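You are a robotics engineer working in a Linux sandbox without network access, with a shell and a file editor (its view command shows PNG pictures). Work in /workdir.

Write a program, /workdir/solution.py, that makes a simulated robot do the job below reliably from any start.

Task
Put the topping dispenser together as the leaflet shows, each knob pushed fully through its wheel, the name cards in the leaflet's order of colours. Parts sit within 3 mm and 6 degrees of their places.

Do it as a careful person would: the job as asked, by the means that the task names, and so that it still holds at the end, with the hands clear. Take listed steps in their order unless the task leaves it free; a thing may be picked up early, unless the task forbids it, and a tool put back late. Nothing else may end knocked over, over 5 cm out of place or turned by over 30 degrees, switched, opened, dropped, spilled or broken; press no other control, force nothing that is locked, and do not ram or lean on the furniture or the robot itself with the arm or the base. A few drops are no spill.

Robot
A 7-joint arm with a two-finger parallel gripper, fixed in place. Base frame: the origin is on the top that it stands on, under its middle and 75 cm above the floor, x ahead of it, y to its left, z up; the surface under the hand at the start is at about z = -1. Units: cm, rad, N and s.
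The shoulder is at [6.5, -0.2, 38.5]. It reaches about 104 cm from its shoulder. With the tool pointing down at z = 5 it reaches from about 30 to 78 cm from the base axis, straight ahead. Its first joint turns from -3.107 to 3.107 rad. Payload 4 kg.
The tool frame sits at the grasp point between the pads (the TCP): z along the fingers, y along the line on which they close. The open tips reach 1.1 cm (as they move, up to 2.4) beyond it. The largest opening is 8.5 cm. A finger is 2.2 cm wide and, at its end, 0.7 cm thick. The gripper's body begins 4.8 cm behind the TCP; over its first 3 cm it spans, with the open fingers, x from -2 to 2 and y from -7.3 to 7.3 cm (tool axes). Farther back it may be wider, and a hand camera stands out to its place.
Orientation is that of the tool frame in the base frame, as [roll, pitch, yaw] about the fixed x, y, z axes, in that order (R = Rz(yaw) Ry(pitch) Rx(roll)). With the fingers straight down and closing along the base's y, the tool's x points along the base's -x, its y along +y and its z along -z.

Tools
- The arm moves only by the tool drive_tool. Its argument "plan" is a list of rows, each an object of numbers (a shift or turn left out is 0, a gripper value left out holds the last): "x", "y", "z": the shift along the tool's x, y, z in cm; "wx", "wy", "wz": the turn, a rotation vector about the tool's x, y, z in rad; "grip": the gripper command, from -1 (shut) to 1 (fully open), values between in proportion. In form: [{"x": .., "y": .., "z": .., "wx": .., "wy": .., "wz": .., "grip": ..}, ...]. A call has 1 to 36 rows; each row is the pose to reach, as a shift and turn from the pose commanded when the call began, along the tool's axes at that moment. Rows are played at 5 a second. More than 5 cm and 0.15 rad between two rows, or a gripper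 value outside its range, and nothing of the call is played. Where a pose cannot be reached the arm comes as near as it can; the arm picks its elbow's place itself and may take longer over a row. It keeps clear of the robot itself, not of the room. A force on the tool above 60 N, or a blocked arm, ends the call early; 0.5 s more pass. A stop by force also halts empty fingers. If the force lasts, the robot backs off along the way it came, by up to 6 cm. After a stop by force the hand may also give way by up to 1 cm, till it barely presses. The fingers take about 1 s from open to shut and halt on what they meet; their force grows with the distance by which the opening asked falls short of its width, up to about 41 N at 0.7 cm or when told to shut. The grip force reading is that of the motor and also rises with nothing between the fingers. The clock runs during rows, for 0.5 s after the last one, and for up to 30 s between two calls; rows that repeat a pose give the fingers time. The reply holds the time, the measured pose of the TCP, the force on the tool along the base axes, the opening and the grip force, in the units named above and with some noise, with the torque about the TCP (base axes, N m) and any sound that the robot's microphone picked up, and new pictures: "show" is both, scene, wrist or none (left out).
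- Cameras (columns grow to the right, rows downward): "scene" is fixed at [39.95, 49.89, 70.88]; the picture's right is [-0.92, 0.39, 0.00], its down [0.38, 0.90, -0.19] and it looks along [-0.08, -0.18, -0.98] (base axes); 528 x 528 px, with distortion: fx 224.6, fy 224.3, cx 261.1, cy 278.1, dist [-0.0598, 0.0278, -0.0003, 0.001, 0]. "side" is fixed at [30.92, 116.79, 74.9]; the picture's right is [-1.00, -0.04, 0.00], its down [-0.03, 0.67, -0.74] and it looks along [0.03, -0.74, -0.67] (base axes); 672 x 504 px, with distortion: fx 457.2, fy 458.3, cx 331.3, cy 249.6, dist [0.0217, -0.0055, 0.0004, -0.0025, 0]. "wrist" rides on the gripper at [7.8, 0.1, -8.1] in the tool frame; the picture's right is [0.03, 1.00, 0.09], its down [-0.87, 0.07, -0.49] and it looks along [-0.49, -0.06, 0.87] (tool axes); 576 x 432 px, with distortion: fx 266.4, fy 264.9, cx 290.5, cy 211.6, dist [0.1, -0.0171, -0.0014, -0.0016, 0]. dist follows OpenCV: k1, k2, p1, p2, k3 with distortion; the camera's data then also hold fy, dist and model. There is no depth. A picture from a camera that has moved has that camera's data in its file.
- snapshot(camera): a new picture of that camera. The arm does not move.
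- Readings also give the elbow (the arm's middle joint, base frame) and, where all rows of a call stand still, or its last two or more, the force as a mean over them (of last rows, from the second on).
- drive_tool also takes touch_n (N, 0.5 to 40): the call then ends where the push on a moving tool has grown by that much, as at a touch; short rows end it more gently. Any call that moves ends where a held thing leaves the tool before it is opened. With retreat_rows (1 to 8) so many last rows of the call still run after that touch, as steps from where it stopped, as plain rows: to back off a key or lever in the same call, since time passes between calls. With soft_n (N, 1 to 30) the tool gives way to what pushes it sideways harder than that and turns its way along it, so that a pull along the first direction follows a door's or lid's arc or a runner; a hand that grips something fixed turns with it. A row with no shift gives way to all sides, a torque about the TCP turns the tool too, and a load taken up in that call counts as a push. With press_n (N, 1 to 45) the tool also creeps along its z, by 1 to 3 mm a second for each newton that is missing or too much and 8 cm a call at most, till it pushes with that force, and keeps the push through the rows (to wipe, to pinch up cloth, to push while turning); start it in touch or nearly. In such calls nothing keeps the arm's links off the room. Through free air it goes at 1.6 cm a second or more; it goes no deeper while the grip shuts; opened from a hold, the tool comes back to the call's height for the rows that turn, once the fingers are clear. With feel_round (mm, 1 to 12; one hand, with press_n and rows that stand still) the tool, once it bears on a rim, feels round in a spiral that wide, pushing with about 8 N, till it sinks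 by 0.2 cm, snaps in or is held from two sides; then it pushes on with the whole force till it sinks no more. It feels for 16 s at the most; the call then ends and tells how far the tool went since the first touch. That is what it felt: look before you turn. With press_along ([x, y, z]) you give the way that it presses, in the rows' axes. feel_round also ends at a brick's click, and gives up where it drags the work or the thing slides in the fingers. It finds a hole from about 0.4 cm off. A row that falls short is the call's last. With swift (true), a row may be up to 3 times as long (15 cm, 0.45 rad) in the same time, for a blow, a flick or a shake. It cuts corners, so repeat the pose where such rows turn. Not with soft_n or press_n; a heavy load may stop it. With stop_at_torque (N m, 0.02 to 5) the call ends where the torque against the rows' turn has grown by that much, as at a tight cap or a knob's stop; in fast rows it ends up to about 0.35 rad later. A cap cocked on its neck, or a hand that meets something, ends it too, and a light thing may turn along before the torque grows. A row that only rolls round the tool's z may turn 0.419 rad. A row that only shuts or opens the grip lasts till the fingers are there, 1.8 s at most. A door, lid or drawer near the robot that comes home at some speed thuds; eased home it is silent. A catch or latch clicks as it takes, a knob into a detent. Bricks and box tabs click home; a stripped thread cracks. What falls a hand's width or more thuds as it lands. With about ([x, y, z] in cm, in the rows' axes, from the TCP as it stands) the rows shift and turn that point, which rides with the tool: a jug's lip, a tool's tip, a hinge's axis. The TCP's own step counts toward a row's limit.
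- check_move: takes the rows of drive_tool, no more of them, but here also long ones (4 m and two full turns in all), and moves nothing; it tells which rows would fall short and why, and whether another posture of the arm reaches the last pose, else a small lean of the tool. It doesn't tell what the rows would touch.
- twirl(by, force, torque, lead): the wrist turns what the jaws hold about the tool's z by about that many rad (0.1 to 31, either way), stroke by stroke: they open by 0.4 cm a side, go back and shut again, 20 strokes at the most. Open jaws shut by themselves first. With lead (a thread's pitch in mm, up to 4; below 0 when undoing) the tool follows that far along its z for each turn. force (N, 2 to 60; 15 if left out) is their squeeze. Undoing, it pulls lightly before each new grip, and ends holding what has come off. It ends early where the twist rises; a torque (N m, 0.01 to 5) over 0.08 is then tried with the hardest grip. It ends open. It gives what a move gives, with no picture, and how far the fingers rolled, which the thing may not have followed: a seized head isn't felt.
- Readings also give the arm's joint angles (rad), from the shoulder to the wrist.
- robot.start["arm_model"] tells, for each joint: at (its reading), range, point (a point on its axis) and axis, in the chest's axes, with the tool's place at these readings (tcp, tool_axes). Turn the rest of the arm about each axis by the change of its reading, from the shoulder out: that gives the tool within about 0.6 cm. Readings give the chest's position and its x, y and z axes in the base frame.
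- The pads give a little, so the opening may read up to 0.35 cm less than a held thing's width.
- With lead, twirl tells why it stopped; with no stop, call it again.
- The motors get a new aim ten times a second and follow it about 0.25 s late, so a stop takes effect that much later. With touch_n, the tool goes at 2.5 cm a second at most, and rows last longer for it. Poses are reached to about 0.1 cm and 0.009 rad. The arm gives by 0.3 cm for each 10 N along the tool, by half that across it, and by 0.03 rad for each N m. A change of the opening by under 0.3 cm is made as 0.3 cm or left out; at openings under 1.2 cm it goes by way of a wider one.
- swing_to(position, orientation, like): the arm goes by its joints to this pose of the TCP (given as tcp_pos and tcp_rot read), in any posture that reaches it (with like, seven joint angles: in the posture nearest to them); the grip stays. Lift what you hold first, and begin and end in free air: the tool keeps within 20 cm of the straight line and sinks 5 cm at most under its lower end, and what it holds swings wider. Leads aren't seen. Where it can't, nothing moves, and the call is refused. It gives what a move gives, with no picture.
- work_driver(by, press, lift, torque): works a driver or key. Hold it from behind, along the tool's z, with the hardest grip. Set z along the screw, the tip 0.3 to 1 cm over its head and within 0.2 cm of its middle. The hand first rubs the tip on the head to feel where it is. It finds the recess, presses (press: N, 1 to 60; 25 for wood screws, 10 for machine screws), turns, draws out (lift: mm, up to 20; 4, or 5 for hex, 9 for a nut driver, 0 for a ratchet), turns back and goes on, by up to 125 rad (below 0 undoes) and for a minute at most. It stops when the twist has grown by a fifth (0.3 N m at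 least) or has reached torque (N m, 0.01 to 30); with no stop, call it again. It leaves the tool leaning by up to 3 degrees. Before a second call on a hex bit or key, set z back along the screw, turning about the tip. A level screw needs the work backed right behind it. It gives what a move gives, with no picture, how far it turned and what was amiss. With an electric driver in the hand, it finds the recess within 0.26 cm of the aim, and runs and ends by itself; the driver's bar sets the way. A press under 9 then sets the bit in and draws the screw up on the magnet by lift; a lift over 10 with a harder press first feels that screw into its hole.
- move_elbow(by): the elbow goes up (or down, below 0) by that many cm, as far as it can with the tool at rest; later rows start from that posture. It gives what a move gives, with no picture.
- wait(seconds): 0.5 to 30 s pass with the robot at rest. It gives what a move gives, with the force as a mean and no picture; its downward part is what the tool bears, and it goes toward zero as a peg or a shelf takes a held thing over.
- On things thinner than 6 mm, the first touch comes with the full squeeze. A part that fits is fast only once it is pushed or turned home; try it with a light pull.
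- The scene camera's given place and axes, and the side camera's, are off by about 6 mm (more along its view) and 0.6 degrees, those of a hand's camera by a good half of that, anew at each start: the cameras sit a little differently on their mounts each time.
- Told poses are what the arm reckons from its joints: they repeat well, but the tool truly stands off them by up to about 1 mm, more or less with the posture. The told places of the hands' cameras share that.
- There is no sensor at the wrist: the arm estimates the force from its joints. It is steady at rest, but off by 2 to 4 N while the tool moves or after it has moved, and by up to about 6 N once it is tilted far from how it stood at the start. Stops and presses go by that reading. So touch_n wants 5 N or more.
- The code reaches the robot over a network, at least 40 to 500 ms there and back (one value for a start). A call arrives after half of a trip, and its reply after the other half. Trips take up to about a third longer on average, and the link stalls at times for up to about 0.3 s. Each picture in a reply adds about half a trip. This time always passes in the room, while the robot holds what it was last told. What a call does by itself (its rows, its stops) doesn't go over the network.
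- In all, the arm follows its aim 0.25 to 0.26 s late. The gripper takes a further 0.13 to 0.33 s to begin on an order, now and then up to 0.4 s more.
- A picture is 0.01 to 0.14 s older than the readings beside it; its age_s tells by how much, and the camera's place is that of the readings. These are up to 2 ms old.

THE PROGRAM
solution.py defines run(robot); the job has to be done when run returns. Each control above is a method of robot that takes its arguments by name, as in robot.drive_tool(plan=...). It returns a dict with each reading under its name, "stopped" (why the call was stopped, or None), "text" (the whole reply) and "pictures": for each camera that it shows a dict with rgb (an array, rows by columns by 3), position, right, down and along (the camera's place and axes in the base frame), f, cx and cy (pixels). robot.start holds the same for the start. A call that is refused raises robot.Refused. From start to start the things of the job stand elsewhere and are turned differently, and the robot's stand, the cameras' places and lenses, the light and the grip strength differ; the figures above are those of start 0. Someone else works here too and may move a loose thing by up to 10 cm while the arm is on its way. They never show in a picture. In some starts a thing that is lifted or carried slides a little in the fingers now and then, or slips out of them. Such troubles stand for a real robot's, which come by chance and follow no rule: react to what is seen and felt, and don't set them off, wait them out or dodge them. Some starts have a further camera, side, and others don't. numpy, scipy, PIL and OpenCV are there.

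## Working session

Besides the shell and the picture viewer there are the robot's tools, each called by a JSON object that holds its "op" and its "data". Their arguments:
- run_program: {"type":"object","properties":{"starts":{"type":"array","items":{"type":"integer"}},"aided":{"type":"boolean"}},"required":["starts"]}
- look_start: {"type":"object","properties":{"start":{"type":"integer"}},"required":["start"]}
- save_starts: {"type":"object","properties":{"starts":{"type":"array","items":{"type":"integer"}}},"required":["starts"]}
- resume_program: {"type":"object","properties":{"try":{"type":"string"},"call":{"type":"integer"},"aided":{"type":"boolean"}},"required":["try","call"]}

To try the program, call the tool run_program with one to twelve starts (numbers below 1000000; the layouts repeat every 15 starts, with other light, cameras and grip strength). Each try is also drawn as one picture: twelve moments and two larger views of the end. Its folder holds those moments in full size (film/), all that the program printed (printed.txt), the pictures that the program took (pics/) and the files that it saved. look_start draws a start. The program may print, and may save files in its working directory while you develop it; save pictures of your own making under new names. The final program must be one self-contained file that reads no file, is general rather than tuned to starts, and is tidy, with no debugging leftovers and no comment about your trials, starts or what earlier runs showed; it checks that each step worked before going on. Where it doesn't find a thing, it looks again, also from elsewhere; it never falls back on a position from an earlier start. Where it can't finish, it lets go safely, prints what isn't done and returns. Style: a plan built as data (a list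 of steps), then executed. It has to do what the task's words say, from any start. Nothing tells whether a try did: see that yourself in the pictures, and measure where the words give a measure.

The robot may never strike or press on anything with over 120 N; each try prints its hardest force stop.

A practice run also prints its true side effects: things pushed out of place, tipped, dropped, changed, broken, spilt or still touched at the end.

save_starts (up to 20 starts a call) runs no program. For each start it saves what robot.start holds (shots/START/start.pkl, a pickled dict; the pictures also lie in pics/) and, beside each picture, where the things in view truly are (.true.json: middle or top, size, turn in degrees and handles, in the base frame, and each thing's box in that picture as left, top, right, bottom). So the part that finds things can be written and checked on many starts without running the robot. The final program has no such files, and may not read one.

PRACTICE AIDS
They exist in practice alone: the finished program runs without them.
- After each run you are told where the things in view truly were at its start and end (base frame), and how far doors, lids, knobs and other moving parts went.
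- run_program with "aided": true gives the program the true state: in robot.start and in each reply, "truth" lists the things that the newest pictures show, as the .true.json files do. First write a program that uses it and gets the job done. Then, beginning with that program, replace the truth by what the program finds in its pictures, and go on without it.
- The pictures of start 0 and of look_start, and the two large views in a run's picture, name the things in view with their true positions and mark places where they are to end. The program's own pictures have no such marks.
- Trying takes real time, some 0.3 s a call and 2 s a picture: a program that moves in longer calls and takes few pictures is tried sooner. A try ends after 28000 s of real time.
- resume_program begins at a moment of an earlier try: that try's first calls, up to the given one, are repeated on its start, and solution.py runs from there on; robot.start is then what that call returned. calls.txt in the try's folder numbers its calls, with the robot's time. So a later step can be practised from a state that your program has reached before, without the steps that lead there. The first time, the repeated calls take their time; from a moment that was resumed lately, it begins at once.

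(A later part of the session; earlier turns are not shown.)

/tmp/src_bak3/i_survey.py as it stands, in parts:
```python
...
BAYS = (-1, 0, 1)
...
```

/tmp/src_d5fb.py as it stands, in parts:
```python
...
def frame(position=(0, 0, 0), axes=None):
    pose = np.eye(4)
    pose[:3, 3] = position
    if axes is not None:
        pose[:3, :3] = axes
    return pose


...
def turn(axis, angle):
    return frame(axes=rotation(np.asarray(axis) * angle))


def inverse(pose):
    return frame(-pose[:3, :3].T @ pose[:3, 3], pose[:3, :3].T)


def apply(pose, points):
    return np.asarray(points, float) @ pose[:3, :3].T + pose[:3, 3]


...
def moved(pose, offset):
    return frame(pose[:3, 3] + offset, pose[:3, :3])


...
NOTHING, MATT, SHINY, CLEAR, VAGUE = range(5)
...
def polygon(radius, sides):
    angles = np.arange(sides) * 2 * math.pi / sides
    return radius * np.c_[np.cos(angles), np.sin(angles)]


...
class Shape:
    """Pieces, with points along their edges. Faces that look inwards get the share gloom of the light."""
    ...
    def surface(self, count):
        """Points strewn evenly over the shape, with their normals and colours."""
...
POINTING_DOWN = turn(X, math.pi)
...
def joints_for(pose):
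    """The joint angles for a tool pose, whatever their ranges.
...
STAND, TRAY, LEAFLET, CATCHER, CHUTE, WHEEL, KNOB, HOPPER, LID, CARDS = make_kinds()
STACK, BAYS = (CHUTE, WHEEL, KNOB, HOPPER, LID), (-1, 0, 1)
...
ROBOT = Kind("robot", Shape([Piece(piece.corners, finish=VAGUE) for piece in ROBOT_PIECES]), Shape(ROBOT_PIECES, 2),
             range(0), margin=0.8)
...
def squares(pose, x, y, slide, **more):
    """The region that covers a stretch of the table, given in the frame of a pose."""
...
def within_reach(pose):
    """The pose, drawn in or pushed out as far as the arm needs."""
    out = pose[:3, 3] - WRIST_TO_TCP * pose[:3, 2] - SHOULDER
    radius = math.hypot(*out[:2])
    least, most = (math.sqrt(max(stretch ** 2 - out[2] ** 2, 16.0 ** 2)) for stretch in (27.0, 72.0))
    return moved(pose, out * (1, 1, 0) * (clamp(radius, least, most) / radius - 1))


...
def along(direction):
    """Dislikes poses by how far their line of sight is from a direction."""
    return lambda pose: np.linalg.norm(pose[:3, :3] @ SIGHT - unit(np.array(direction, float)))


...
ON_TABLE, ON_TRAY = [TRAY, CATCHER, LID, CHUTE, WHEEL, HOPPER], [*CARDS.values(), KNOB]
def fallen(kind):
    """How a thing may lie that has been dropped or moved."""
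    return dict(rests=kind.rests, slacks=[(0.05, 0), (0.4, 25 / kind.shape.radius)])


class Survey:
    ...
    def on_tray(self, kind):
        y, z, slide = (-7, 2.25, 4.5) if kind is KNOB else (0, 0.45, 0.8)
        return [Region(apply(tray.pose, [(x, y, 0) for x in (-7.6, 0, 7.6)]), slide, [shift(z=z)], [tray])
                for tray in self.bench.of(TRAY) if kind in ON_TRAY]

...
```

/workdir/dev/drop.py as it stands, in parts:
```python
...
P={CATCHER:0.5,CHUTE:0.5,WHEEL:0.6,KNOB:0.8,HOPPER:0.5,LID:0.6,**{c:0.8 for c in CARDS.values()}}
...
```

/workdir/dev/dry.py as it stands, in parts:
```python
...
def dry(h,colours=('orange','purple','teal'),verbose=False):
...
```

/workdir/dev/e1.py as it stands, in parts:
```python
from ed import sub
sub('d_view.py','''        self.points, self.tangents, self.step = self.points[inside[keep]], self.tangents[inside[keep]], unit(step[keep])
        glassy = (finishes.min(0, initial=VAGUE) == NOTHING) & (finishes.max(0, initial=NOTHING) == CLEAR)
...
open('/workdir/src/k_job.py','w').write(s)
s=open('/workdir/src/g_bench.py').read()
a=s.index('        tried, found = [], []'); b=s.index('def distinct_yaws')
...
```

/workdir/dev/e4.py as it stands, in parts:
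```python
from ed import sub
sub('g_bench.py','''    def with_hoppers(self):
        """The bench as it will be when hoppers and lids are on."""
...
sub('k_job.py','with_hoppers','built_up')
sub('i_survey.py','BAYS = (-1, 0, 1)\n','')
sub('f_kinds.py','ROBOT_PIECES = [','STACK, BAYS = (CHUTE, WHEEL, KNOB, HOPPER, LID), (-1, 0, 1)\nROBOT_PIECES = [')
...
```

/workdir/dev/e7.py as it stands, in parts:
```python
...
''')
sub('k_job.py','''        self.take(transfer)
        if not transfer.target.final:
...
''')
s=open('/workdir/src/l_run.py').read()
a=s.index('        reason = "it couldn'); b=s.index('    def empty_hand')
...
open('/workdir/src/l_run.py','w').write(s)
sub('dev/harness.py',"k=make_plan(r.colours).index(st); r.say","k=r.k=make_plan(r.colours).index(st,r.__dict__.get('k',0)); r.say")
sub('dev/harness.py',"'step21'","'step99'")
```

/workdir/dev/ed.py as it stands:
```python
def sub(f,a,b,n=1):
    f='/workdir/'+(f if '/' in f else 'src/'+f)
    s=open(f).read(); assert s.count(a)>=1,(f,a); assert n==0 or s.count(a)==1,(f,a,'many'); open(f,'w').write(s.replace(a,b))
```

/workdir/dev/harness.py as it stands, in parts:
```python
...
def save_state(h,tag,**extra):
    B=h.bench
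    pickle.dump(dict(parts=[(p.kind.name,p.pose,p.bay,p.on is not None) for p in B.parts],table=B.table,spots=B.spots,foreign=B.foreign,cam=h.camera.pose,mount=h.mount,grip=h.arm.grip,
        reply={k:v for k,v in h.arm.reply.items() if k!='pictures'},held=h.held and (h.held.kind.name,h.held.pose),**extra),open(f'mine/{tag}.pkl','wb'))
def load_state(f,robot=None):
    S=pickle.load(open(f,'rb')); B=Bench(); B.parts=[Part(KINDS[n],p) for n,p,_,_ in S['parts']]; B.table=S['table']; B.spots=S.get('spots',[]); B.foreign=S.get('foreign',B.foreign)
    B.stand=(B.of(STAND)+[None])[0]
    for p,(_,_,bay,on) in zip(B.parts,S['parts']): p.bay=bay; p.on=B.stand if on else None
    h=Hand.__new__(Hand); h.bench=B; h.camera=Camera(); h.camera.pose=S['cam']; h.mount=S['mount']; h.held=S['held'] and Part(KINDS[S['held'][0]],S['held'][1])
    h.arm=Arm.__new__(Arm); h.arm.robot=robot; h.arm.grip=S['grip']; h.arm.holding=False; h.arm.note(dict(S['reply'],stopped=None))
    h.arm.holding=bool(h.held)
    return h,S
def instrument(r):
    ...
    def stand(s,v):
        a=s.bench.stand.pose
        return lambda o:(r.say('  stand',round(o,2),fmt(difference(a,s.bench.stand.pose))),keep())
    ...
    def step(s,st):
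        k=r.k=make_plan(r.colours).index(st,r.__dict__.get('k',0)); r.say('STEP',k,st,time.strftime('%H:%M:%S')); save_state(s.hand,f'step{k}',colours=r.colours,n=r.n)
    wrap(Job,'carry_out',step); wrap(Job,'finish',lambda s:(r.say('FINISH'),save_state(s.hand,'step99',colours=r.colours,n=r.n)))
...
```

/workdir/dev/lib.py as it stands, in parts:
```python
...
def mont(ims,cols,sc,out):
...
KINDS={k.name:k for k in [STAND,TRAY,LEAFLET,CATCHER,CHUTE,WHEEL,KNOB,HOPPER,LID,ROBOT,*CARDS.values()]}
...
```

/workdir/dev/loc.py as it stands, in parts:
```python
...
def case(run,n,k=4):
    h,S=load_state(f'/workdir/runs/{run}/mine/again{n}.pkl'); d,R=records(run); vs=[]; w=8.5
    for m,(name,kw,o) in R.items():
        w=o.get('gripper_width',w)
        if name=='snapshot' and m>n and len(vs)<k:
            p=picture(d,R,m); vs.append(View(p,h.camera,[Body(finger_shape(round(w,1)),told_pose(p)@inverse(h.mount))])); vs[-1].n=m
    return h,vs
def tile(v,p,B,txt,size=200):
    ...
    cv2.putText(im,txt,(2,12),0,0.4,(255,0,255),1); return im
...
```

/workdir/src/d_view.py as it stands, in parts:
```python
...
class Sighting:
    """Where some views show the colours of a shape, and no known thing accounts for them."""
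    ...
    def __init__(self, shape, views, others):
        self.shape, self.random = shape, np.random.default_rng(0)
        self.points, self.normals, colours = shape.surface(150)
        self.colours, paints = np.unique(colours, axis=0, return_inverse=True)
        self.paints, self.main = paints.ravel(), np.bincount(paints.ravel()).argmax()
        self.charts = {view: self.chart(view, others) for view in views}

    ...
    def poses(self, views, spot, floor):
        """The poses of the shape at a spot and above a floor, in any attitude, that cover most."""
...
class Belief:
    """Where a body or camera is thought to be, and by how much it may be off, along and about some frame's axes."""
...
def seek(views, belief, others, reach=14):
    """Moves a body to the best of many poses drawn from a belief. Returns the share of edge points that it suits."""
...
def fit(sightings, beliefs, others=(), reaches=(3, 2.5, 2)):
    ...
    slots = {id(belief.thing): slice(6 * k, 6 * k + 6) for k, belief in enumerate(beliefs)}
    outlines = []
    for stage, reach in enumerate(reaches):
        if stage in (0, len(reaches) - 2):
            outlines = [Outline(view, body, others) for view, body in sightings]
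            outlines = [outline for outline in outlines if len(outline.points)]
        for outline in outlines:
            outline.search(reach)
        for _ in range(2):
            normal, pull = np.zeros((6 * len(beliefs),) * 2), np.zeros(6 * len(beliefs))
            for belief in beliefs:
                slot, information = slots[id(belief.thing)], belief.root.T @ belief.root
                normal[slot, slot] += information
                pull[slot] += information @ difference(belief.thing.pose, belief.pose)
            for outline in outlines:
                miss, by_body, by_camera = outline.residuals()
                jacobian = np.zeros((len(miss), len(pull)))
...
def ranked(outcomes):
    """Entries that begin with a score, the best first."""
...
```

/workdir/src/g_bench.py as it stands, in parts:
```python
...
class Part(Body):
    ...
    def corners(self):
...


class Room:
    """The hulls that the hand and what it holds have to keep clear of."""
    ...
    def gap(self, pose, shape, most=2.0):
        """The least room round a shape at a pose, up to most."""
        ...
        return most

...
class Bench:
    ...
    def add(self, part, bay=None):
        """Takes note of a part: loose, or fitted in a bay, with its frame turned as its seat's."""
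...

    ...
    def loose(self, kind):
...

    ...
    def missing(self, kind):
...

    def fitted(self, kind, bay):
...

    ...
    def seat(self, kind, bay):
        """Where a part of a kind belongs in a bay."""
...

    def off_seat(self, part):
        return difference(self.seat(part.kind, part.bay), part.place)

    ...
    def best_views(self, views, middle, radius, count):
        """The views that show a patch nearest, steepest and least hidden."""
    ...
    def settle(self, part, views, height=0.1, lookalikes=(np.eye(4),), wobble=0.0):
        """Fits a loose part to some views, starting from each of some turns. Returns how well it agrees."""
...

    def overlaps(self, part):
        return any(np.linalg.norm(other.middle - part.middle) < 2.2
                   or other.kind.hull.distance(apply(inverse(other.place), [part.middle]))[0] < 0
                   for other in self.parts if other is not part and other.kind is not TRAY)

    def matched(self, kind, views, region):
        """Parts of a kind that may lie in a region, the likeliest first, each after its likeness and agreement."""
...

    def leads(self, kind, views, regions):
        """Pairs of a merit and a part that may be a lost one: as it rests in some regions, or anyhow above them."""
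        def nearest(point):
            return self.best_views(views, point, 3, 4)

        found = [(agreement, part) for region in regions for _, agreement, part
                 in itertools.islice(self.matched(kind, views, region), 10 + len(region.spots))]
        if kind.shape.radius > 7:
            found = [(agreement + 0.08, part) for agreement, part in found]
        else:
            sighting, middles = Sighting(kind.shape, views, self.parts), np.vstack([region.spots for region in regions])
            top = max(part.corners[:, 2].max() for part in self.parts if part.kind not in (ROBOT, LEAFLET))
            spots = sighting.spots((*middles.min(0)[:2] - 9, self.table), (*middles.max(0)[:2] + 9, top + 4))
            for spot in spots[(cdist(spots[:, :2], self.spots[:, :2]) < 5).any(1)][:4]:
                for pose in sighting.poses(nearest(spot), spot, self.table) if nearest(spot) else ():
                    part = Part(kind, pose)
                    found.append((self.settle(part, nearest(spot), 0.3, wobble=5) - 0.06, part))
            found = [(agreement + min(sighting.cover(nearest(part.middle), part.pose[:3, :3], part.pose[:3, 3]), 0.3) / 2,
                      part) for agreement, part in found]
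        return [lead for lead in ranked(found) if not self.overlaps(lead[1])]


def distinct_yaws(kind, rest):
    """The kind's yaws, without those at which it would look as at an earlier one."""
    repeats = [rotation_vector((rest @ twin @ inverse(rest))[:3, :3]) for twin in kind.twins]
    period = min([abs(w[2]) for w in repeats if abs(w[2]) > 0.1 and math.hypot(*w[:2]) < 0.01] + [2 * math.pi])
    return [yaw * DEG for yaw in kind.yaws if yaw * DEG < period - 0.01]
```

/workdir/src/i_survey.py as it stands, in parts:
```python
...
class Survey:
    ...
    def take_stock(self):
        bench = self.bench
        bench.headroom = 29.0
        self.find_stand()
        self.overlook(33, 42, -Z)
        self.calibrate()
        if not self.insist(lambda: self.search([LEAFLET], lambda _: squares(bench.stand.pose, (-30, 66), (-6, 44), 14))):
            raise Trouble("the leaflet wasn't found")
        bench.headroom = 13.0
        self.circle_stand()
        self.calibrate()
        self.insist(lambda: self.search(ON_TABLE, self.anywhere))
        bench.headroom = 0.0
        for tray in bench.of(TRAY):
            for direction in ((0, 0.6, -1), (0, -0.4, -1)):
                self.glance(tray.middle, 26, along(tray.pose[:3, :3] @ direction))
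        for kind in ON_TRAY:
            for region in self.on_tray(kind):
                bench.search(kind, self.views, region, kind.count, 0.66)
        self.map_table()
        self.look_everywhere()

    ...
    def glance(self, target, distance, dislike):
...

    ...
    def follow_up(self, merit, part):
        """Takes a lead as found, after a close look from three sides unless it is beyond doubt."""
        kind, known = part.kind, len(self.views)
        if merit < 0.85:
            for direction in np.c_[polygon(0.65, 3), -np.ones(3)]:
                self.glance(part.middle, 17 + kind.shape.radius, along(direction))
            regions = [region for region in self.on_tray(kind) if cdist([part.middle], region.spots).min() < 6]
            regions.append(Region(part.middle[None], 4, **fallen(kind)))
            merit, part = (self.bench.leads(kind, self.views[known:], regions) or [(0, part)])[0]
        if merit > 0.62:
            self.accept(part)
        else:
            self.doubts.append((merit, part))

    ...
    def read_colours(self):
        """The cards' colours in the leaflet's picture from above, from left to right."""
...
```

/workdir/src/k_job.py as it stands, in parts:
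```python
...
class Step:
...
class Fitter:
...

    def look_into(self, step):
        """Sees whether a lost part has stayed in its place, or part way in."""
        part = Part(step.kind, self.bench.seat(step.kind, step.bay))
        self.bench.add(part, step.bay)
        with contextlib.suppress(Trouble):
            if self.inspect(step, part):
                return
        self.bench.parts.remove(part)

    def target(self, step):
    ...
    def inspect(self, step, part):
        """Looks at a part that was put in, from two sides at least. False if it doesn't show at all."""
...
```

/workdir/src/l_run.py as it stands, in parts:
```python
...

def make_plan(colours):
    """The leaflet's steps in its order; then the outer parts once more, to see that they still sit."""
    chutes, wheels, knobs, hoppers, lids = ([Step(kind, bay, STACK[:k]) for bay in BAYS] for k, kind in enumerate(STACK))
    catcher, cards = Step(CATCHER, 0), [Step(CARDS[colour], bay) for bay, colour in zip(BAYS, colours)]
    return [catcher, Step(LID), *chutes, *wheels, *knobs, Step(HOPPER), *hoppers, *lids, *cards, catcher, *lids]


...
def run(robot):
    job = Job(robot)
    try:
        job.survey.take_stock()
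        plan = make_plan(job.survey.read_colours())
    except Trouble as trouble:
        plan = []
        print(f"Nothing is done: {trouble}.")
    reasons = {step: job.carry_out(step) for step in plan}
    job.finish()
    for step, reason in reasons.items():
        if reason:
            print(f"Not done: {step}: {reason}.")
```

```bash
cd /workdir/dev; python - <<'E'
from ed import sub
sub('d_view.py','''        self.shape, self.random = shape, np.random.default_rng(0)
        self.points, self.normals, colours = shape.surface(150)
''','''        self.shape = Shape([piece for piece in shape.pieces if piece.finish != CLEAR])
        self.random = np.random.default_rng(0)
        self.points, self.normals, colours = self.shape.surface(150)
''')
sub('g_bench.py','''    def overlaps(self, part):''','''    def tumble(self, part, views):
        """Fits a loose part to some views in whatever attitude, near where it is. Returns how well it agrees."""
        middle, outcomes = part.kind.hull.middle, []
        guesses = [(0, frame(part.middle, axes) @ frame(-middle)) for axes in Rotation.random(200, 0).as_matrix()]
        for keep, cm, degrees, reach in ((40, (0.4, 0.4, 0.8), 9, 20), (12, 0.4, 7, 14), (4, 0.3, 5, 14)):
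            for k, (_, part.pose) in enumerate(guesses):
                guesses[k] = seek(views, Belief(part, cm, degrees, frame(part.middle)), self.parts, reach), part.pose
            guesses = ranked(guesses)[:keep]
        for _, part.pose in guesses:
            outcomes.append((self.settle(part, views, 0.3, part.kind.lookalikes, 3), part.pose))
        agreement, part.pose = ranked(outcomes)[0]
        return agreement

    def overlaps(self, part):''')
a=open('/workdir/src/g_bench.py').read(); i=a.index('    def leads(self'); j=a.index('def distinct_yaws')
a=a[:i]+'''    def leads(self, kind, views, regions):
        """Pairs of a merit and a part that may be a lost one: as it rests in some regions, or anyhow above them."""
        def nearest(point):
            return self.best_views(views, point, 3, 4)

        def cover(part):
            return sighting.cover(nearest(part.middle), part.pose[:3, :3], part.pose[:3, 3])

        found = [(agreement, part) for region in regions for _, agreement, part
                 in itertools.islice(self.matched(kind, views, region), 10 + len(region.spots))]
        if kind.shape.radius > 10:
            return [(agreement + 0.08, part) for agreement, part in ranked(found)]
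        sighting, middles = Sighting(kind.shape, views, self.parts), np.vstack([region.spots for region in regions])
        top = max(part.corners[:, 2].max() for part in self.parts if part.kind not in (ROBOT, LEAFLET))
        spots = sighting.spots((*middles.min(0)[:2] - 9, self.table), (*middles.max(0)[:2] + 9, top + 4))
        for spot in spots[(cdist(spots[:, :2], self.spots[:, :2]) < 5).any(1)][:4]:
            for pose in sighting.poses(nearest(spot), spot, self.table) if nearest(spot) else ():
                part = Part(kind, pose)
                found.append((self.settle(part, nearest(spot), 0.3, wobble=5) - 0.06, part))
        found = [lead for lead in ranked(found) if not self.overlaps(lead[1]) and nearest(lead[1].middle)]
        if found and found[0][0] < 0.6:
            part = Part(kind, max(found, key=lambda lead: 0.2 * lead[0] + cover(lead[1]))[1].pose)
            found.append((self.tumble(part, nearest(part.middle)) - 0.06, part))
        return ranked((agreement + min(cover(part), 0.3) / 2, part) for agreement, part in found)


'''+a[j:]
open('/workdir/src/g_bench.py','w').write(a)
sub('i_survey.py','''        kind, known = part.kind, len(self.views)
        if merit < 0.85:
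            for direction in np.c_[polygon(0.65, 3), -np.ones(3)]:
                self.glance(part.middle, 17 + kind.shape.radius, along(direction))
''','''        kind, known = part.kind, len(self.views)
        if merit < 0.8:
            for direction in np.c_[polygon(0.6, 3), -np.ones(3)]:
                self.glance(part.middle, 28, along(direction))
            views = self.views[known:] + self.bench.best_views(self.views[:known], part.middle, 3, 2)
''')
sub('i_survey.py','''(self.bench.leads(kind, self.views[known:], regions) or [(0, part)])[0]
        if merit > 0.62:''','''(views and self.bench.leads(kind, views, regions) or [(0, part)])[0]
        if merit > 0.62 and not self.bench.overlaps(part):''')
sub('g_bench.py','''    def off_seat(self, part):''','''    def far_bays_first(self, kind):
        """The bays in the order in which no part of a kind has to be carried over one that is in already."""
        side = sum(apply(inverse(self.stand.pose), part.middle)[0] for part in self.loose(kind))
        return sorted(BAYS, key=lambda bay: bay * side)

    def off_seat(self, part):''')
sub('l_run.py','''def make_plan(colours):''','''def make_plan(colours, bays):''')
sub('l_run.py','''([Step(kind, bay, STACK[:k]) for bay in BAYS] for k, kind in enumerate(STACK))''','''([Step(kind, bay, STACK[:k]) for bay in bays(kind)]
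                                            for k, kind in enumerate(STACK))''')
sub('l_run.py','make_plan(job.survey.read_colours())','make_plan(job.survey.read_colours(), job.bench.far_bays_first)')
sub('l_run.py','''                if bench.missing(step.kind) and step.bay in BAYS and not bench.fitted(step.kind, step.bay) \\
                        and math.dist(spot[:2], bench.seat(step.kind, step.bay)[:2, 3]) < 20:
                    self.fitter.look_into(step)
''','''                self.fitter.look_into(step, spot)
''')
sub('l_run.py','''        bench = self.bench
        for _ in range(2):''','''        for _ in range(2):''')
sub('k_job.py','''    def look_into(self, step):
        """Sees whether a lost part has stayed in its place, or part way in."""
        part = Part(step.kind, self.bench.seat(step.kind, step.bay))
        self.bench.add(part, step.bay)
        with contextlib.suppress(Trouble):
            if self.inspect(step, part):
                return
        self.bench.parts.remove(part)
''','''    def look_into(self, step, spot):
        """Sees whether a small part that was lost at a spot near its place has stayed in it, or part way in."""
        bench, kind = self.bench, step.kind
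        if step.bay in BAYS and kind is not CATCHER and bench.missing(kind) and not bench.fitted(kind, step.bay):
            part = Part(kind, bench.seat(kind, step.bay))
            bench.add(part, step.bay)
            with contextlib.suppress(Trouble):
                if math.dist(spot[:2], part.middle[:2]) < 12 and self.inspect(step, part):
                    return
            bench.parts.remove(part)
''')
sub('dev/harness.py',"k=r.k=make_plan(r.colours).index(st,r.__dict__.get('k',0))","k=r.k=make_plan(r.colours,ORDER).index(st,r.__dict__.get('k',0))")
sub('dev/harness.py',"R=None\n","R=None\ndef ORDER(k): return BAYS[::-1] if k in (HOPPER,LID) else BAYS\n")
E
grep -n "make_plan" *.py | cut -c1-160; cat dry.py; python -c "
from lib import *
print({k.name:round(k.shape.radius,1) for k in KINDS.values()})"
```

```text
dry.py:14:    for st in make_plan(colours):
e2.py:159:sub('dev/res.py',"j.recover()","j.recover(make_plan(r.colours)[{k}])")
e7.py:67:sub('dev/harness.py',"k=make_plan(r.colours).index(st); r.say","k=r.k=make_plan(r.colours).index(st,r.__dict__.get('k',0)); r.say")
full.py:8:    for k,step in enumerate(make_plan(colours)):
harness.py:72:        k=r.k=make_plan(r.colours,ORDER).index(st,r.__dict__.get('k',0)); r.say('STEP',k,st,time.strftime('%H:%M:%S')); save_state(s.hand,f'step{k
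res.py:10:    if {'again' in tag}: j.recover(make_plan(r.colours)[{k}],h.arm.pose[:3,3])
res.py:11:    for step in make_plan(r.colours)[{k}:{end}]:
t34.py:2:h,S=load_state('/workdir/runs/030_start0/mine/348.pkl'); F=Fitter(h); st=make_plan(['orange','purple','teal'])[16]
t35.py:2:h,S=load_state('/workdir/runs/031_start36/mine/step15.pkl'); B=h.bench; F=Fitter(h); st=make_plan(S['colours'])[15]
t48.py:3:mp=make_plan; import dry as D; D.make_plan=lambda c:mp(c)[:8]; dry(h); F=Fitter(h); tg=F.target(Step(KNOB,-1)); print(apply(tg.pose,KNOB_HEAD*Y))
t49.py:2:import dry as D; mp=make_plan; D.make_plan=lambda c:mp(c)[:8]
"""dry run of the choices"""
from harness import *
def dry(h,colours=('orange','purple','teal'),verbose=False):
    B=h.bench; F=Fitter(h); out=[]; arm=h.arm
    def goto(p): h.route(p); arm.pose=arm.aim=p; arm.joints=joints_for(p)
    def at(p): arm.pose=arm.aim=p; arm.joints=joints_for(p)
    def take(t):
        tool=t.part.place@t.grasp.pose; arm.opening=t.grasp.opening; goto(backed(tool)); B.parts.remove(t.part); t.part.pose=inverse(t.grasp.pose); h.held=t.part; arm.opening=t.grasp.width; at(moved(tool,LIFT*Z))
        if verbose: out.append(f'{t.part.kind.name[:4]}{t.cost:.1f}')
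    def put(pose,bay=None):
        p=h.held; tool=pose@inverse(p.pose); h.held=None; p.pose=pose; p.on=None; B.add(p,bay); at(backed(tool))
    def lay(pose): out.append('lay-'+h.held.kind.name); goto(moved(pose@inverse(h.held.pose),3*Z)); put(pose)
    F.take,F.lay_down=take,lay; F.bring=lambda st,tw,g:(goto(F.tool_for(st,tw,STANDOFF)),put(B.seat(st.kind,st.bay)@tw,st.bay)); F.insert=F.work_in=F.push_home=lambda *a:None; F.let_go=lambda *a:None; F.inspect=lambda *a:True; F.see_stand=h.look_at=lambda *a:None
    for st in make_plan(colours):
        try:
            for _ in range(6):
                if F.advance(st): break
            else: out.append(f'LOOP {st}')
        except Trouble as t: out.append(f'FAIL {st} {t} {[p.middle[:2].round().tolist() for p in B.loose(st.kind)]}'); return out
    return out
if __name__=='__main__':
    for run in sys.argv[1:]:
        h,S=load_state(f'/workdir/runs/{run}/mine/step0.pkl'); t=time.time(); print(run,h.bench.stand.pose[:2,3].round(),round(heading(h.bench.stand.pose)/DEG),*dry(h,verbose=True),f'{time.time()-t:.0f}s',flush=True)
{'stand': np.float64(18.5), 'tray': np.float64(13.3), 'leaflet': np.float64(25.7), 'crumb catcher': np.float64(15.9), 'chute': np.float64(5.2), 'wheel': np.float64(3.9), 'knob': np.float64(4.9), 'hopper': np.float64(8.4), 'lid': np.float64(6.5), 'robot': np.float64(50.5), 'orange card': np.float64(3.3), 'purple card': np.float64(3.3), 'teal card': np.float64(3.3)}
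```

```bash
cd /workdir/dev; cat res.py; python - <<'E'
from ed import sub
sub('dev/harness.py',"k=r.k=make_plan(r.colours,ORDER).index(st,r.__dict__.get('k',0))","k=r.k=r.__dict__.get('k',-1)+1")
sub('dev/dry.py','make_plan(colours)','make_plan(colours,B.far_bays_first)[first:last]')
sub('dev/dry.py','verbose=False)','verbose=False,first=0,last=99)')
sub('dev/res.py','make_plan(r.colours)','make_plan(r.colours,ORDER)',0)
sub('dev/res.py',"    for step in make_plan","    r.k={k}-1\n    for step in make_plan")
E
cat > l6.py <<'E'
from loc import *
C=[('039_start38',321),('039_start38',424),('039_start46',701),('039_start45',202),('039_start45',375)]+[(f'040_start{s}',n) for s,n in [(0,62),(2,173),(5,198),(5,84),(5,378),(5,419),(5,458),(5,500),(5,575),(5,742),(5,771),(6,88)]]
if len(sys.argv)>2: C=[(a.split(':')[0],int(a.split(':')[1])) for a in sys.argv[2:]]
else: C=C[int(sys.argv[1])::2]
ims=[]
for run,n in C:
    h,vs=case(run,n); B=h.bench; spot=h.arm.pose[:3,3]*(1,1,0)+B.table*Z
    for kind in ON_TABLE+ON_TRAY:
        if B.missing(kind) and not (run=='040_start5' and n>200 and kind is CHUTE):
            t=time.process_time(); L=B.leads(kind,vs,Survey(h).on_tray(kind)+[squares(frame(spot),12,12,14 if kind.shape.radius>10 else 6,**fallen(kind))])
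            print(run,n,kind.name,[(round(float(m),2),q.middle.round(1).tolist(),q.pose[2,:3].round(1).tolist()) for m,q in L[:2]],round(time.process_time()-t),flush=True)
            if L: ims+=[tile(v,L[0][1],B,f'{run[4:]} {n} {L[0][0]:.2f}',190) for v in vs]
mont(ims,8,1,f'l{sys.argv[1]}.png')
E
(python l6.py 0 > /tmp/o0 2>&1 &  python l6.py 1 > /tmp/o1 2>&1; wait); cat /tmp/o0 /tmp/o1
```

```text
import sys,pickle
run,k=sys.argv[1],int(sys.argv[2]); end=int(sys.argv[3]) if len(sys.argv)>3 else 99; tag=sys.argv[4] if len(sys.argv)>4 else f'step{k}'
n=pickle.load(open(f'/workdir/runs/{run}/mine/{tag}.pkl','rb'))['n']; print('call',n)
open('/workdir/solution.py','w').write(f'''import sys
sys.path.insert(0,'/workdir/dev')
from harness import *
def run(robot):
  r=Proxy(robot,{n}); h,S=load_state('/workdir/runs/{run}/mine/{tag}.pkl',r); r.hand=h; instrument(r); j=job_from(h); r.colours=S['colours']
  try:
    if {'again' in tag}: j.recover(make_plan(r.colours)[{k}],h.arm.pose[:3,3])
    for step in make_plan(r.colours)[{k}:{end}]:
        why=j.carry_out(step)
        if why: print('NOT DONE',step,why)
    j.finish()
  except Exception as e:
    r.say(traceback.format_exc()); print(repr(e))
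''')
039_start38 321 knob [(0.82, [36.1, 57.2, 3.1], [0.2, 0.3, -0.9]), (0.81, [36.1, 57.2, 3.1], [-0.8, 0.3, 0.5])] 17
039_start46 701 teal card [(1.0, [46.7, 49.4, 0.5], [-0.1, 1.0, 0.1]), (1.0, [46.7, 49.4, 0.5], [-0.1, -1.0, -0.0])] 7
039_start45 375 wheel [(-0.11, [25.7, 46.2, 1.4], [0.0, 1.0, 0.0]), (-0.12, [30.5, 58.8, 1.4], [0.0, 1.0, 0.0])] 10
039_start45 375 knob [(0.84, [27.8, 60.2, 1.2], [0.0, -0.0, 1.0]), (0.84, [27.7, 60.2, 1.1], [0.0, 0.0, 1.0])] 17
040_start2 173 chute [(0.92, [62.4, 26.0, 4.9], [0.1, 1.0, -0.3]), (0.39, [62.0, 26.5, 4.6], [-0.4, 0.8, -0.3])] 32
040_start5 84 crumb catcher [(0.85, [47.4, -15.8, 0.0], [-0.0, 0.0, 1.0]), (0.79, [47.4, -15.8, 0.0], [0.0, 0.0, 1.0])] 1
040_start5 419 wheel [(0.97, [58.8, -5.1, 1.4], [-0.0, -0.0, 1.0]), (0.91, [58.8, -5.1, 1.4], [0.0, 0.0, 1.0])] 5
040_start5 500 knob [(0.79, [58.8, 1.9, 3.7], [-0.0, 1.0, -0.0]), (0.79, [58.8, 1.9, 3.7], [-0.0, 1.0, -0.0])] 17
040_start5 742 hopper [(0.72, [46.2, -10.0, 17.7], [0.5, -0.2, -0.8]), (0.18, [34.4, 14.5, 3.9], [0.0, 1.0, 0.1])] 13
040_start5 742 orange card [(1.09, [43.2, -1.2, -0.5], [0.0, 1.0, 0.0]), (1.03, [43.2, -1.2, -0.5], [-0.0, -1.0, 0.0])] 8
040_start6 88 chute [(0.89, [53.4, 36.2, 3.1], [0.0, -0.0, 1.0]), (0.83, [53.4, 36.2, 3.1], [0.0, 0.0, 1.0])] 17
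039_start38 424 knob [(0.92, [37.0, 62.3, 2.2], [0.2, 0.0, 1.0]), (0.92, [37.0, 62.4, 2.2], [-0.4, 0.1, 0.9])] 17
039_start45 202 wheel [(1.04, [28.9, 83.5, 1.1], [-0.0, 0.0, 1.0]), (1.02, [28.9, 83.5, 1.1], [-0.0, -0.0, 1.0])] 6
040_start0 62 lid [(0.99, [46.0, 14.3, 0.5], [-0.0, -0.0, 1.0]), (0.93, [46.0, 14.3, 0.5], [-0.0, -0.0, 1.0])] 10
040_start5 198 chute [(0.76, [49.3, 17.1, 3.3], [-0.6, 0.4, 0.7]), (0.09, [49.7, 16.7, 3.7], [-0.5, 0.8, -0.1])] 33
040_start5 378 wheel [(0.98, [48.9, 26.5, 1.7], [-0.0, 1.0, 0.0]), (0.97, [48.9, 26.5, 1.7], [0.0, 1.0, 0.0])] 6
040_start5 458 knob [(0.97, [59.6, 8.8, 1.6], [0.2, 0.0, 1.0]), (0.95, [59.6, 8.8, 1.6], [0.2, 0.0, 1.0])] 17
040_start5 575 hopper [(0.62, [42.3, 4.2, 27.7], [-0.2, 0.2, -1.0]), (0.34, [50.0, 8.6, 3.6], [-0.0, 1.0, 0.0])] 18
040_start5 771 hopper [(0.45, [55.9, -6.0, 29.4], [0.9, -0.4, -0.2]), (0.28, [42.4, 12.7, 5.4], [0.1, -0.9, 0.5])] 15
040_start5 771 orange card [(1.12, [54.4, -8.9, -0.5], [0.0, 1.0, 0.0]), (1.06, [54.4, -8.9, -0.5], [0.0, 1.0, 0.1])] 7
```

View /workdir/v/l0.png

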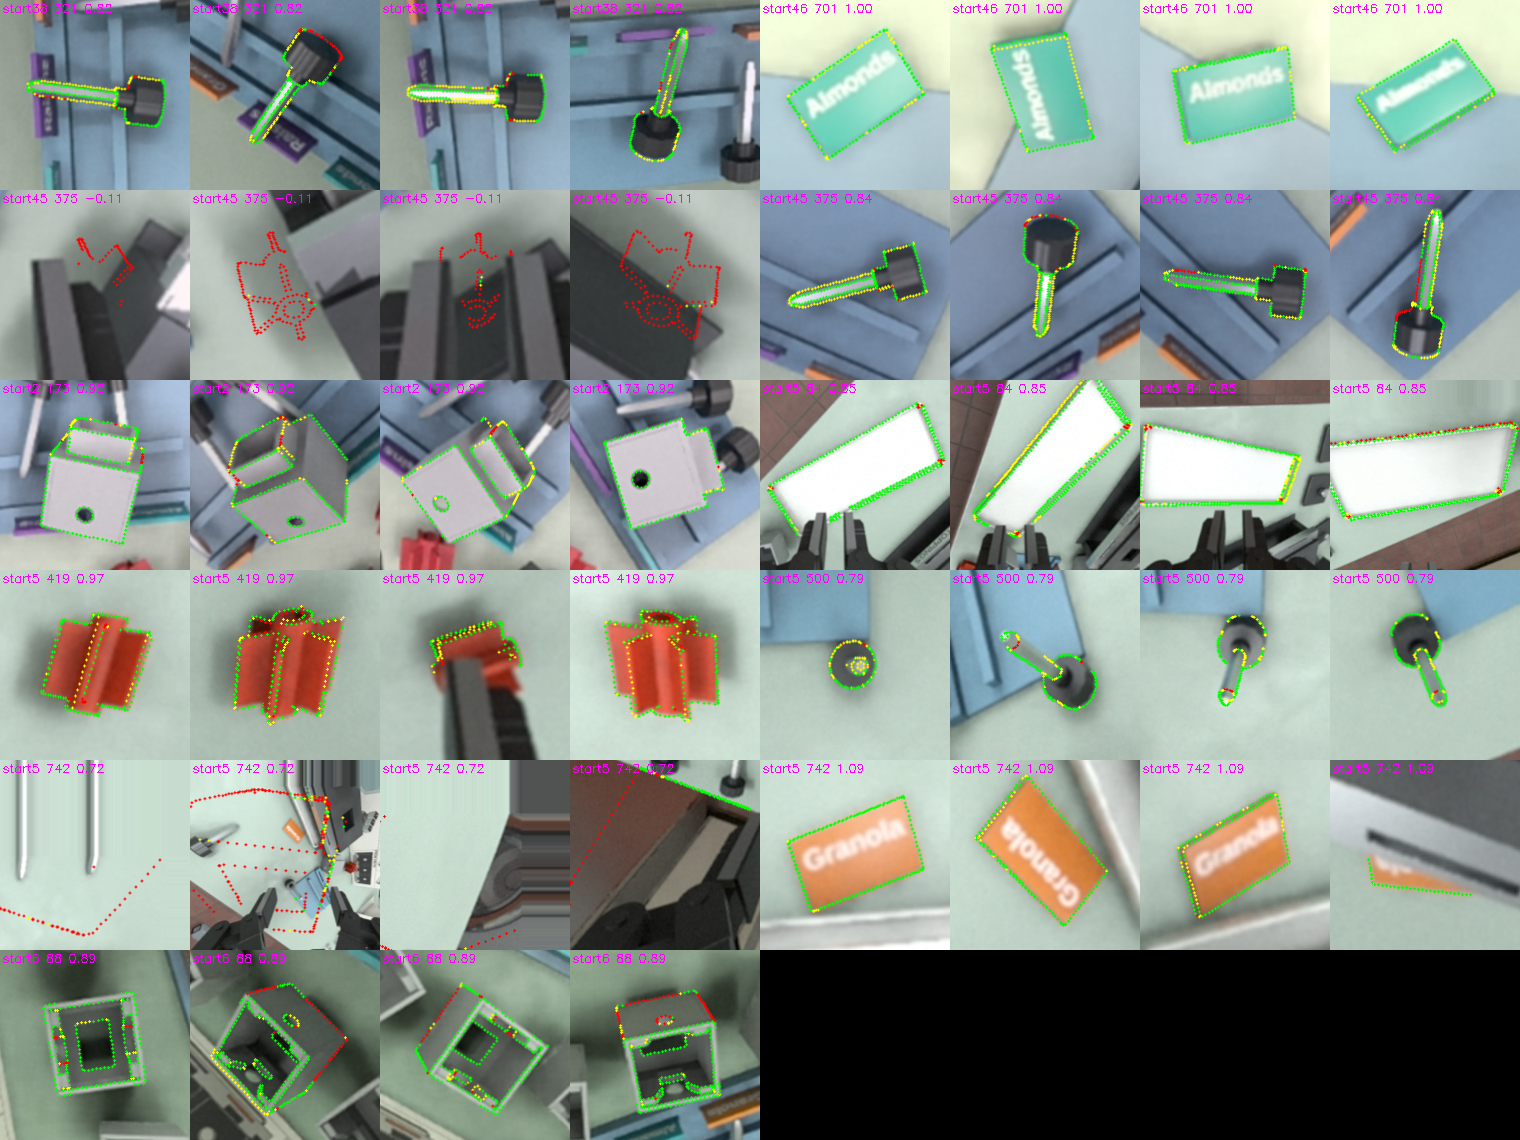

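```bash
cd /workdir/dev; python - <<'E'
from ed import sub
sub('g_bench.py','''        found = [lead for lead in ranked(found) if not self.overlaps(lead[1]) and nearest(lead[1].middle)]
''','''        found = [lead for lead in ranked(found) if plausible(lead[1], 2.0)]
''')
sub('g_bench.py','''        return ranked((agreement + min(cover(part), 0.3) / 2, part) for agreement, part in found)
''','''        return ranked((agreement + min(cover(part), 0.3) / 2, part) for agreement, part in found if plausible(part, 0.8))
''')
sub('g_bench.py','''        found = [(agreement, part) for region in regions''','''        def plausible(part, air):
            return (len(nearest(part.middle)) > 1 and not self.overlaps(part)
                    and Room(self.parts, self.table).gap(part.pose, kind.hull, 3) < air)

        found = [(agreement, part) for region in regions''')
sub('i_survey.py','merit < 0.8:','merit < 0.85:')
E
cat dryr.py; ls -d ../runs/*/mine/step0.pkl | cut -d/ -f3 | tr '\n' ' '
```

```text
from dry import *
seed=int(sys.argv[1]); rng=np.random.default_rng(seed); runs=[r for r in sorted(glob.glob('/workdir/runs/03*/mine/step0.pkl')+glob.glob('/workdir/runs/04*/mine/step0.pkl')) if '031_start35' not in r]; t0=time.time(); n=0
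while time.time()-t0<float(sys.argv[2]):
    f=runs[rng.integers(len(runs))]; h,S=load_state(f); B=h.bench; s=rng.integers(15); st=true_stand(s); st[2,3]=B.table
    M=st@rest(*rng.normal(0,2,2),0,rng.normal(0,4))@inverse(B.stand.pose)
    for p in B.parts[1:]: p.pose=M@p.pose
    B.spots=apply(M,B.spots); B.foreign=apply(M,B.foreign)
    if min(Room(B.parts[:1],-9).gap(p.pose,p.kind.hull) for p in B.parts[1:] if p.kind is not LEAFLET)<-0.3 or max(math.hypot(p.middle[0]-6,p.middle[1]) for p in B.parts)>88: continue
    n+=1; os.makedirs('/tmp/mine',exist_ok=True); os.chdir('/tmp'); save_state(h,f'dry{seed}_{n}'); o=dry(h)
    if o: print(f'{seed}_{n}',s,B.stand.pose[:2,3].round(),round(heading(B.stand.pose)/DEG),*o,flush=True)
print(n)
012_start10 012_start12 012_start7 013_start12 013_start7 030_start0 030_start1 031_start32 031_start33 031_start34 031_start35 031_start36 031_start37 032_start39 032_start44 038_start38 038_start40 038_start41 038_start42 039_start38 039_start41 039_start42 039_start43 039_start45 039_start46 039_start47 039_start48 040_start0 040_start1 040_start2 040_start4 040_start5 040_start6 040_start7 
```

```bash
cd /workdir/dev; cat > dryt.py <<'E'
"""a part of a kind lies tipped somewhere on its way"""
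from dry import *
seed=int(sys.argv[1]); rng=np.random.default_rng(seed); runs=sorted(glob.glob('/workdir/runs/03[89]*/mine/step0.pkl')+glob.glob('/workdir/runs/04*/mine/step0.pkl')); t0=time.time(); n=0
kind=KINDS[sys.argv[3]]; K={CHUTE:2,WHEEL:5,KNOB:8,HOPPER:12,LID:15}.get(kind,18); import collections; tally=collections.Counter()
os.makedirs('/tmp/mine',exist_ok=True); os.chdir('/tmp')
while time.time()-t0<float(sys.argv[2]):
    f=runs[rng.integers(len(runs))]; h,S=load_state(f); B=h.bench; k=K+rng.integers(3)*(K<18); plan=make_plan(S['colours'],B.far_bays_first)
    for st in plan[:k]:
        if st.bay is not None:
            p=B.loose(st.kind)[rng.integers(len(B.loose(st.kind)))]; B.parts.remove(p); p.pose=B.seat(st.kind,st.bay); B.add(p,st.bay)
    p=B.loose(kind)[0]; B.parts.remove(p); a,b=p.middle,B.seat(kind,plan[k].bay)[:3,3]
    while True:
        spot=a+(b-a)*rng.random()**2+rng.normal(0,7,3); j=rng.integers(1 if K not in (8,18) else 0,len(kind.rests)); r=kind.rests[j]; r=moved(r,-apply(r,kind.shape.middle)*(1,1,0))
        p.pose=frame((*spot[:2],B.table))@turn(Z,rng.random()*6.283)@r
        if Room(B.parts,-99).gap(p.pose,kind.hull)>-0.2 and cdist([spot[:2]],B.spots[:,:2]).min()<1.5: break
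    B.parts.append(p); n+=1; h.arm.pose=h.arm.aim=within_reach(frame((*spot[:2],40))@turn(Z,math.atan2(spot[1],spot[0]))@POINTING_DOWN); h.arm.joints=joints_for(h.arm.pose)
    h.arm.reply=dict(h.arm.reply,tcp_pos=h.arm.pose[:3,3],tcp_rot=Rotation.from_matrix(h.arm.pose[:3,:3]).as_euler('xyz'),**{'joint angles':h.arm.joints}); save_state(h,f't{seed}_{n}',k=k); t=time.time()
    B.far_bays_first=ORDER; o=dry(h,first=k,last=K+(3 if K<18 else 1)); bad=any(x[:4] in('FAIL','LOOP') for x in o); tally['bad' if bad else len(o)]+=1
    if bad: print(f'{seed}_{n}',f.split('/')[3],k,j,p.middle.round(),*o,round(time.time()-t),flush=True)
print(tally)
E
(python dryt.py 1 150 chute > /tmp/o0 2>&1 &  python dryt.py 2 150 hopper > /tmp/o1 2>&1; wait); cat /tmp/o0 /tmp/o1
```

```text
1_4 039_start48 3 2 [31. 36.  3.] FAIL chute (right) no grasp brings it there [[31.0, 36.0]] 5
1_5 040_start7 4 3 [26. 33.  2.] FAIL chute (right) no grasp brings it there [[26.0, 33.0]] 5
1_8 040_start4 3 1 [20. 87.  2.] FAIL chute (right) no grasp brings it there [[20.0, 87.0]] 4
1_21 040_start7 3 3 [22. 14.  2.] FAIL chute (right) no grasp brings it there [[22.0, 14.0]] 4
1_35 039_start41 4 2 [30. -8.  2.] FAIL chute (right) no grasp brings it there [[30.0, -8.0]] 4
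1_40 038_start38 4 1 [18. 49.  3.] FAIL chute (right) no grasp brings it there [[18.0, 49.0]] 4
1_50 039_start41 4 1 [53. -3.  2.] FAIL chute (right) no grasp brings it there [[53.0, -3.0]] 4
Counter({1: 26, 0: 14, 'bad': 7, 2: 4, 3: 2})
2_9 040_start2 13 1 [26. 22.  4.] FAIL hopper (left) no grasp brings it there [[26.0, 22.0]] 8
2_21 039_start41 13 2 [72. 10.  3.] lay-hopper lay-hopper lay-hopper lay-hopper lay-hopper lay-hopper LOOP hopper (left) 40
2_22 040_start7 14 1 [ 48. -21.   3.] FAIL hopper (left) no grasp brings it there [[48.0, -21.0]] 4
Counter({1: 14, 0: 10, 'bad': 3, 2: 1})
```

```bash
cd /workdir/dev; cat > top.py <<'E'
from harness import *
def top(B,c,txt,size=380,sc=6):
    im=np.full((size,size,3),255,np.uint8); P=lambda q:np.int32((np.array(q)[...,:2]-c[:2])*sc*(1,-1)+size/2)
    for q in B.foreign: cv2.circle(im,tuple(P(q).tolist()),2,(200,200,200),-1)
    for p in B.parts:
        for pc in p.kind.hull.pieces: cv2.polylines(im,[cv2.convexHull(P(apply(p.place,pc.corners)))],True,(255,0,0) if p is B.parts[-1] else (0,0,0),1)
    cv2.line(im,tuple(P(c).tolist()),tuple(P(np.zeros(3)).tolist()),(0,200,0),1); cv2.putText(im,txt,(3,14),0,0.5,(255,0,255),1); return im
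if __name__=='__main__':
    ims=[]
    for a in sys.argv[1:]:
        h,S=load_state(a if '/' in a else f'/tmp/mine/t{a}.pkl'); ims.append(top(h.bench,h.bench.parts[-1].middle,a[-20:]))
    mont(ims,4,1,'a.png')
E
python top.py 1_4 1_5 1_8 1_21 1_35 1_40 1_50 2_9 2_21 2_22
```

```text
(no output)
```

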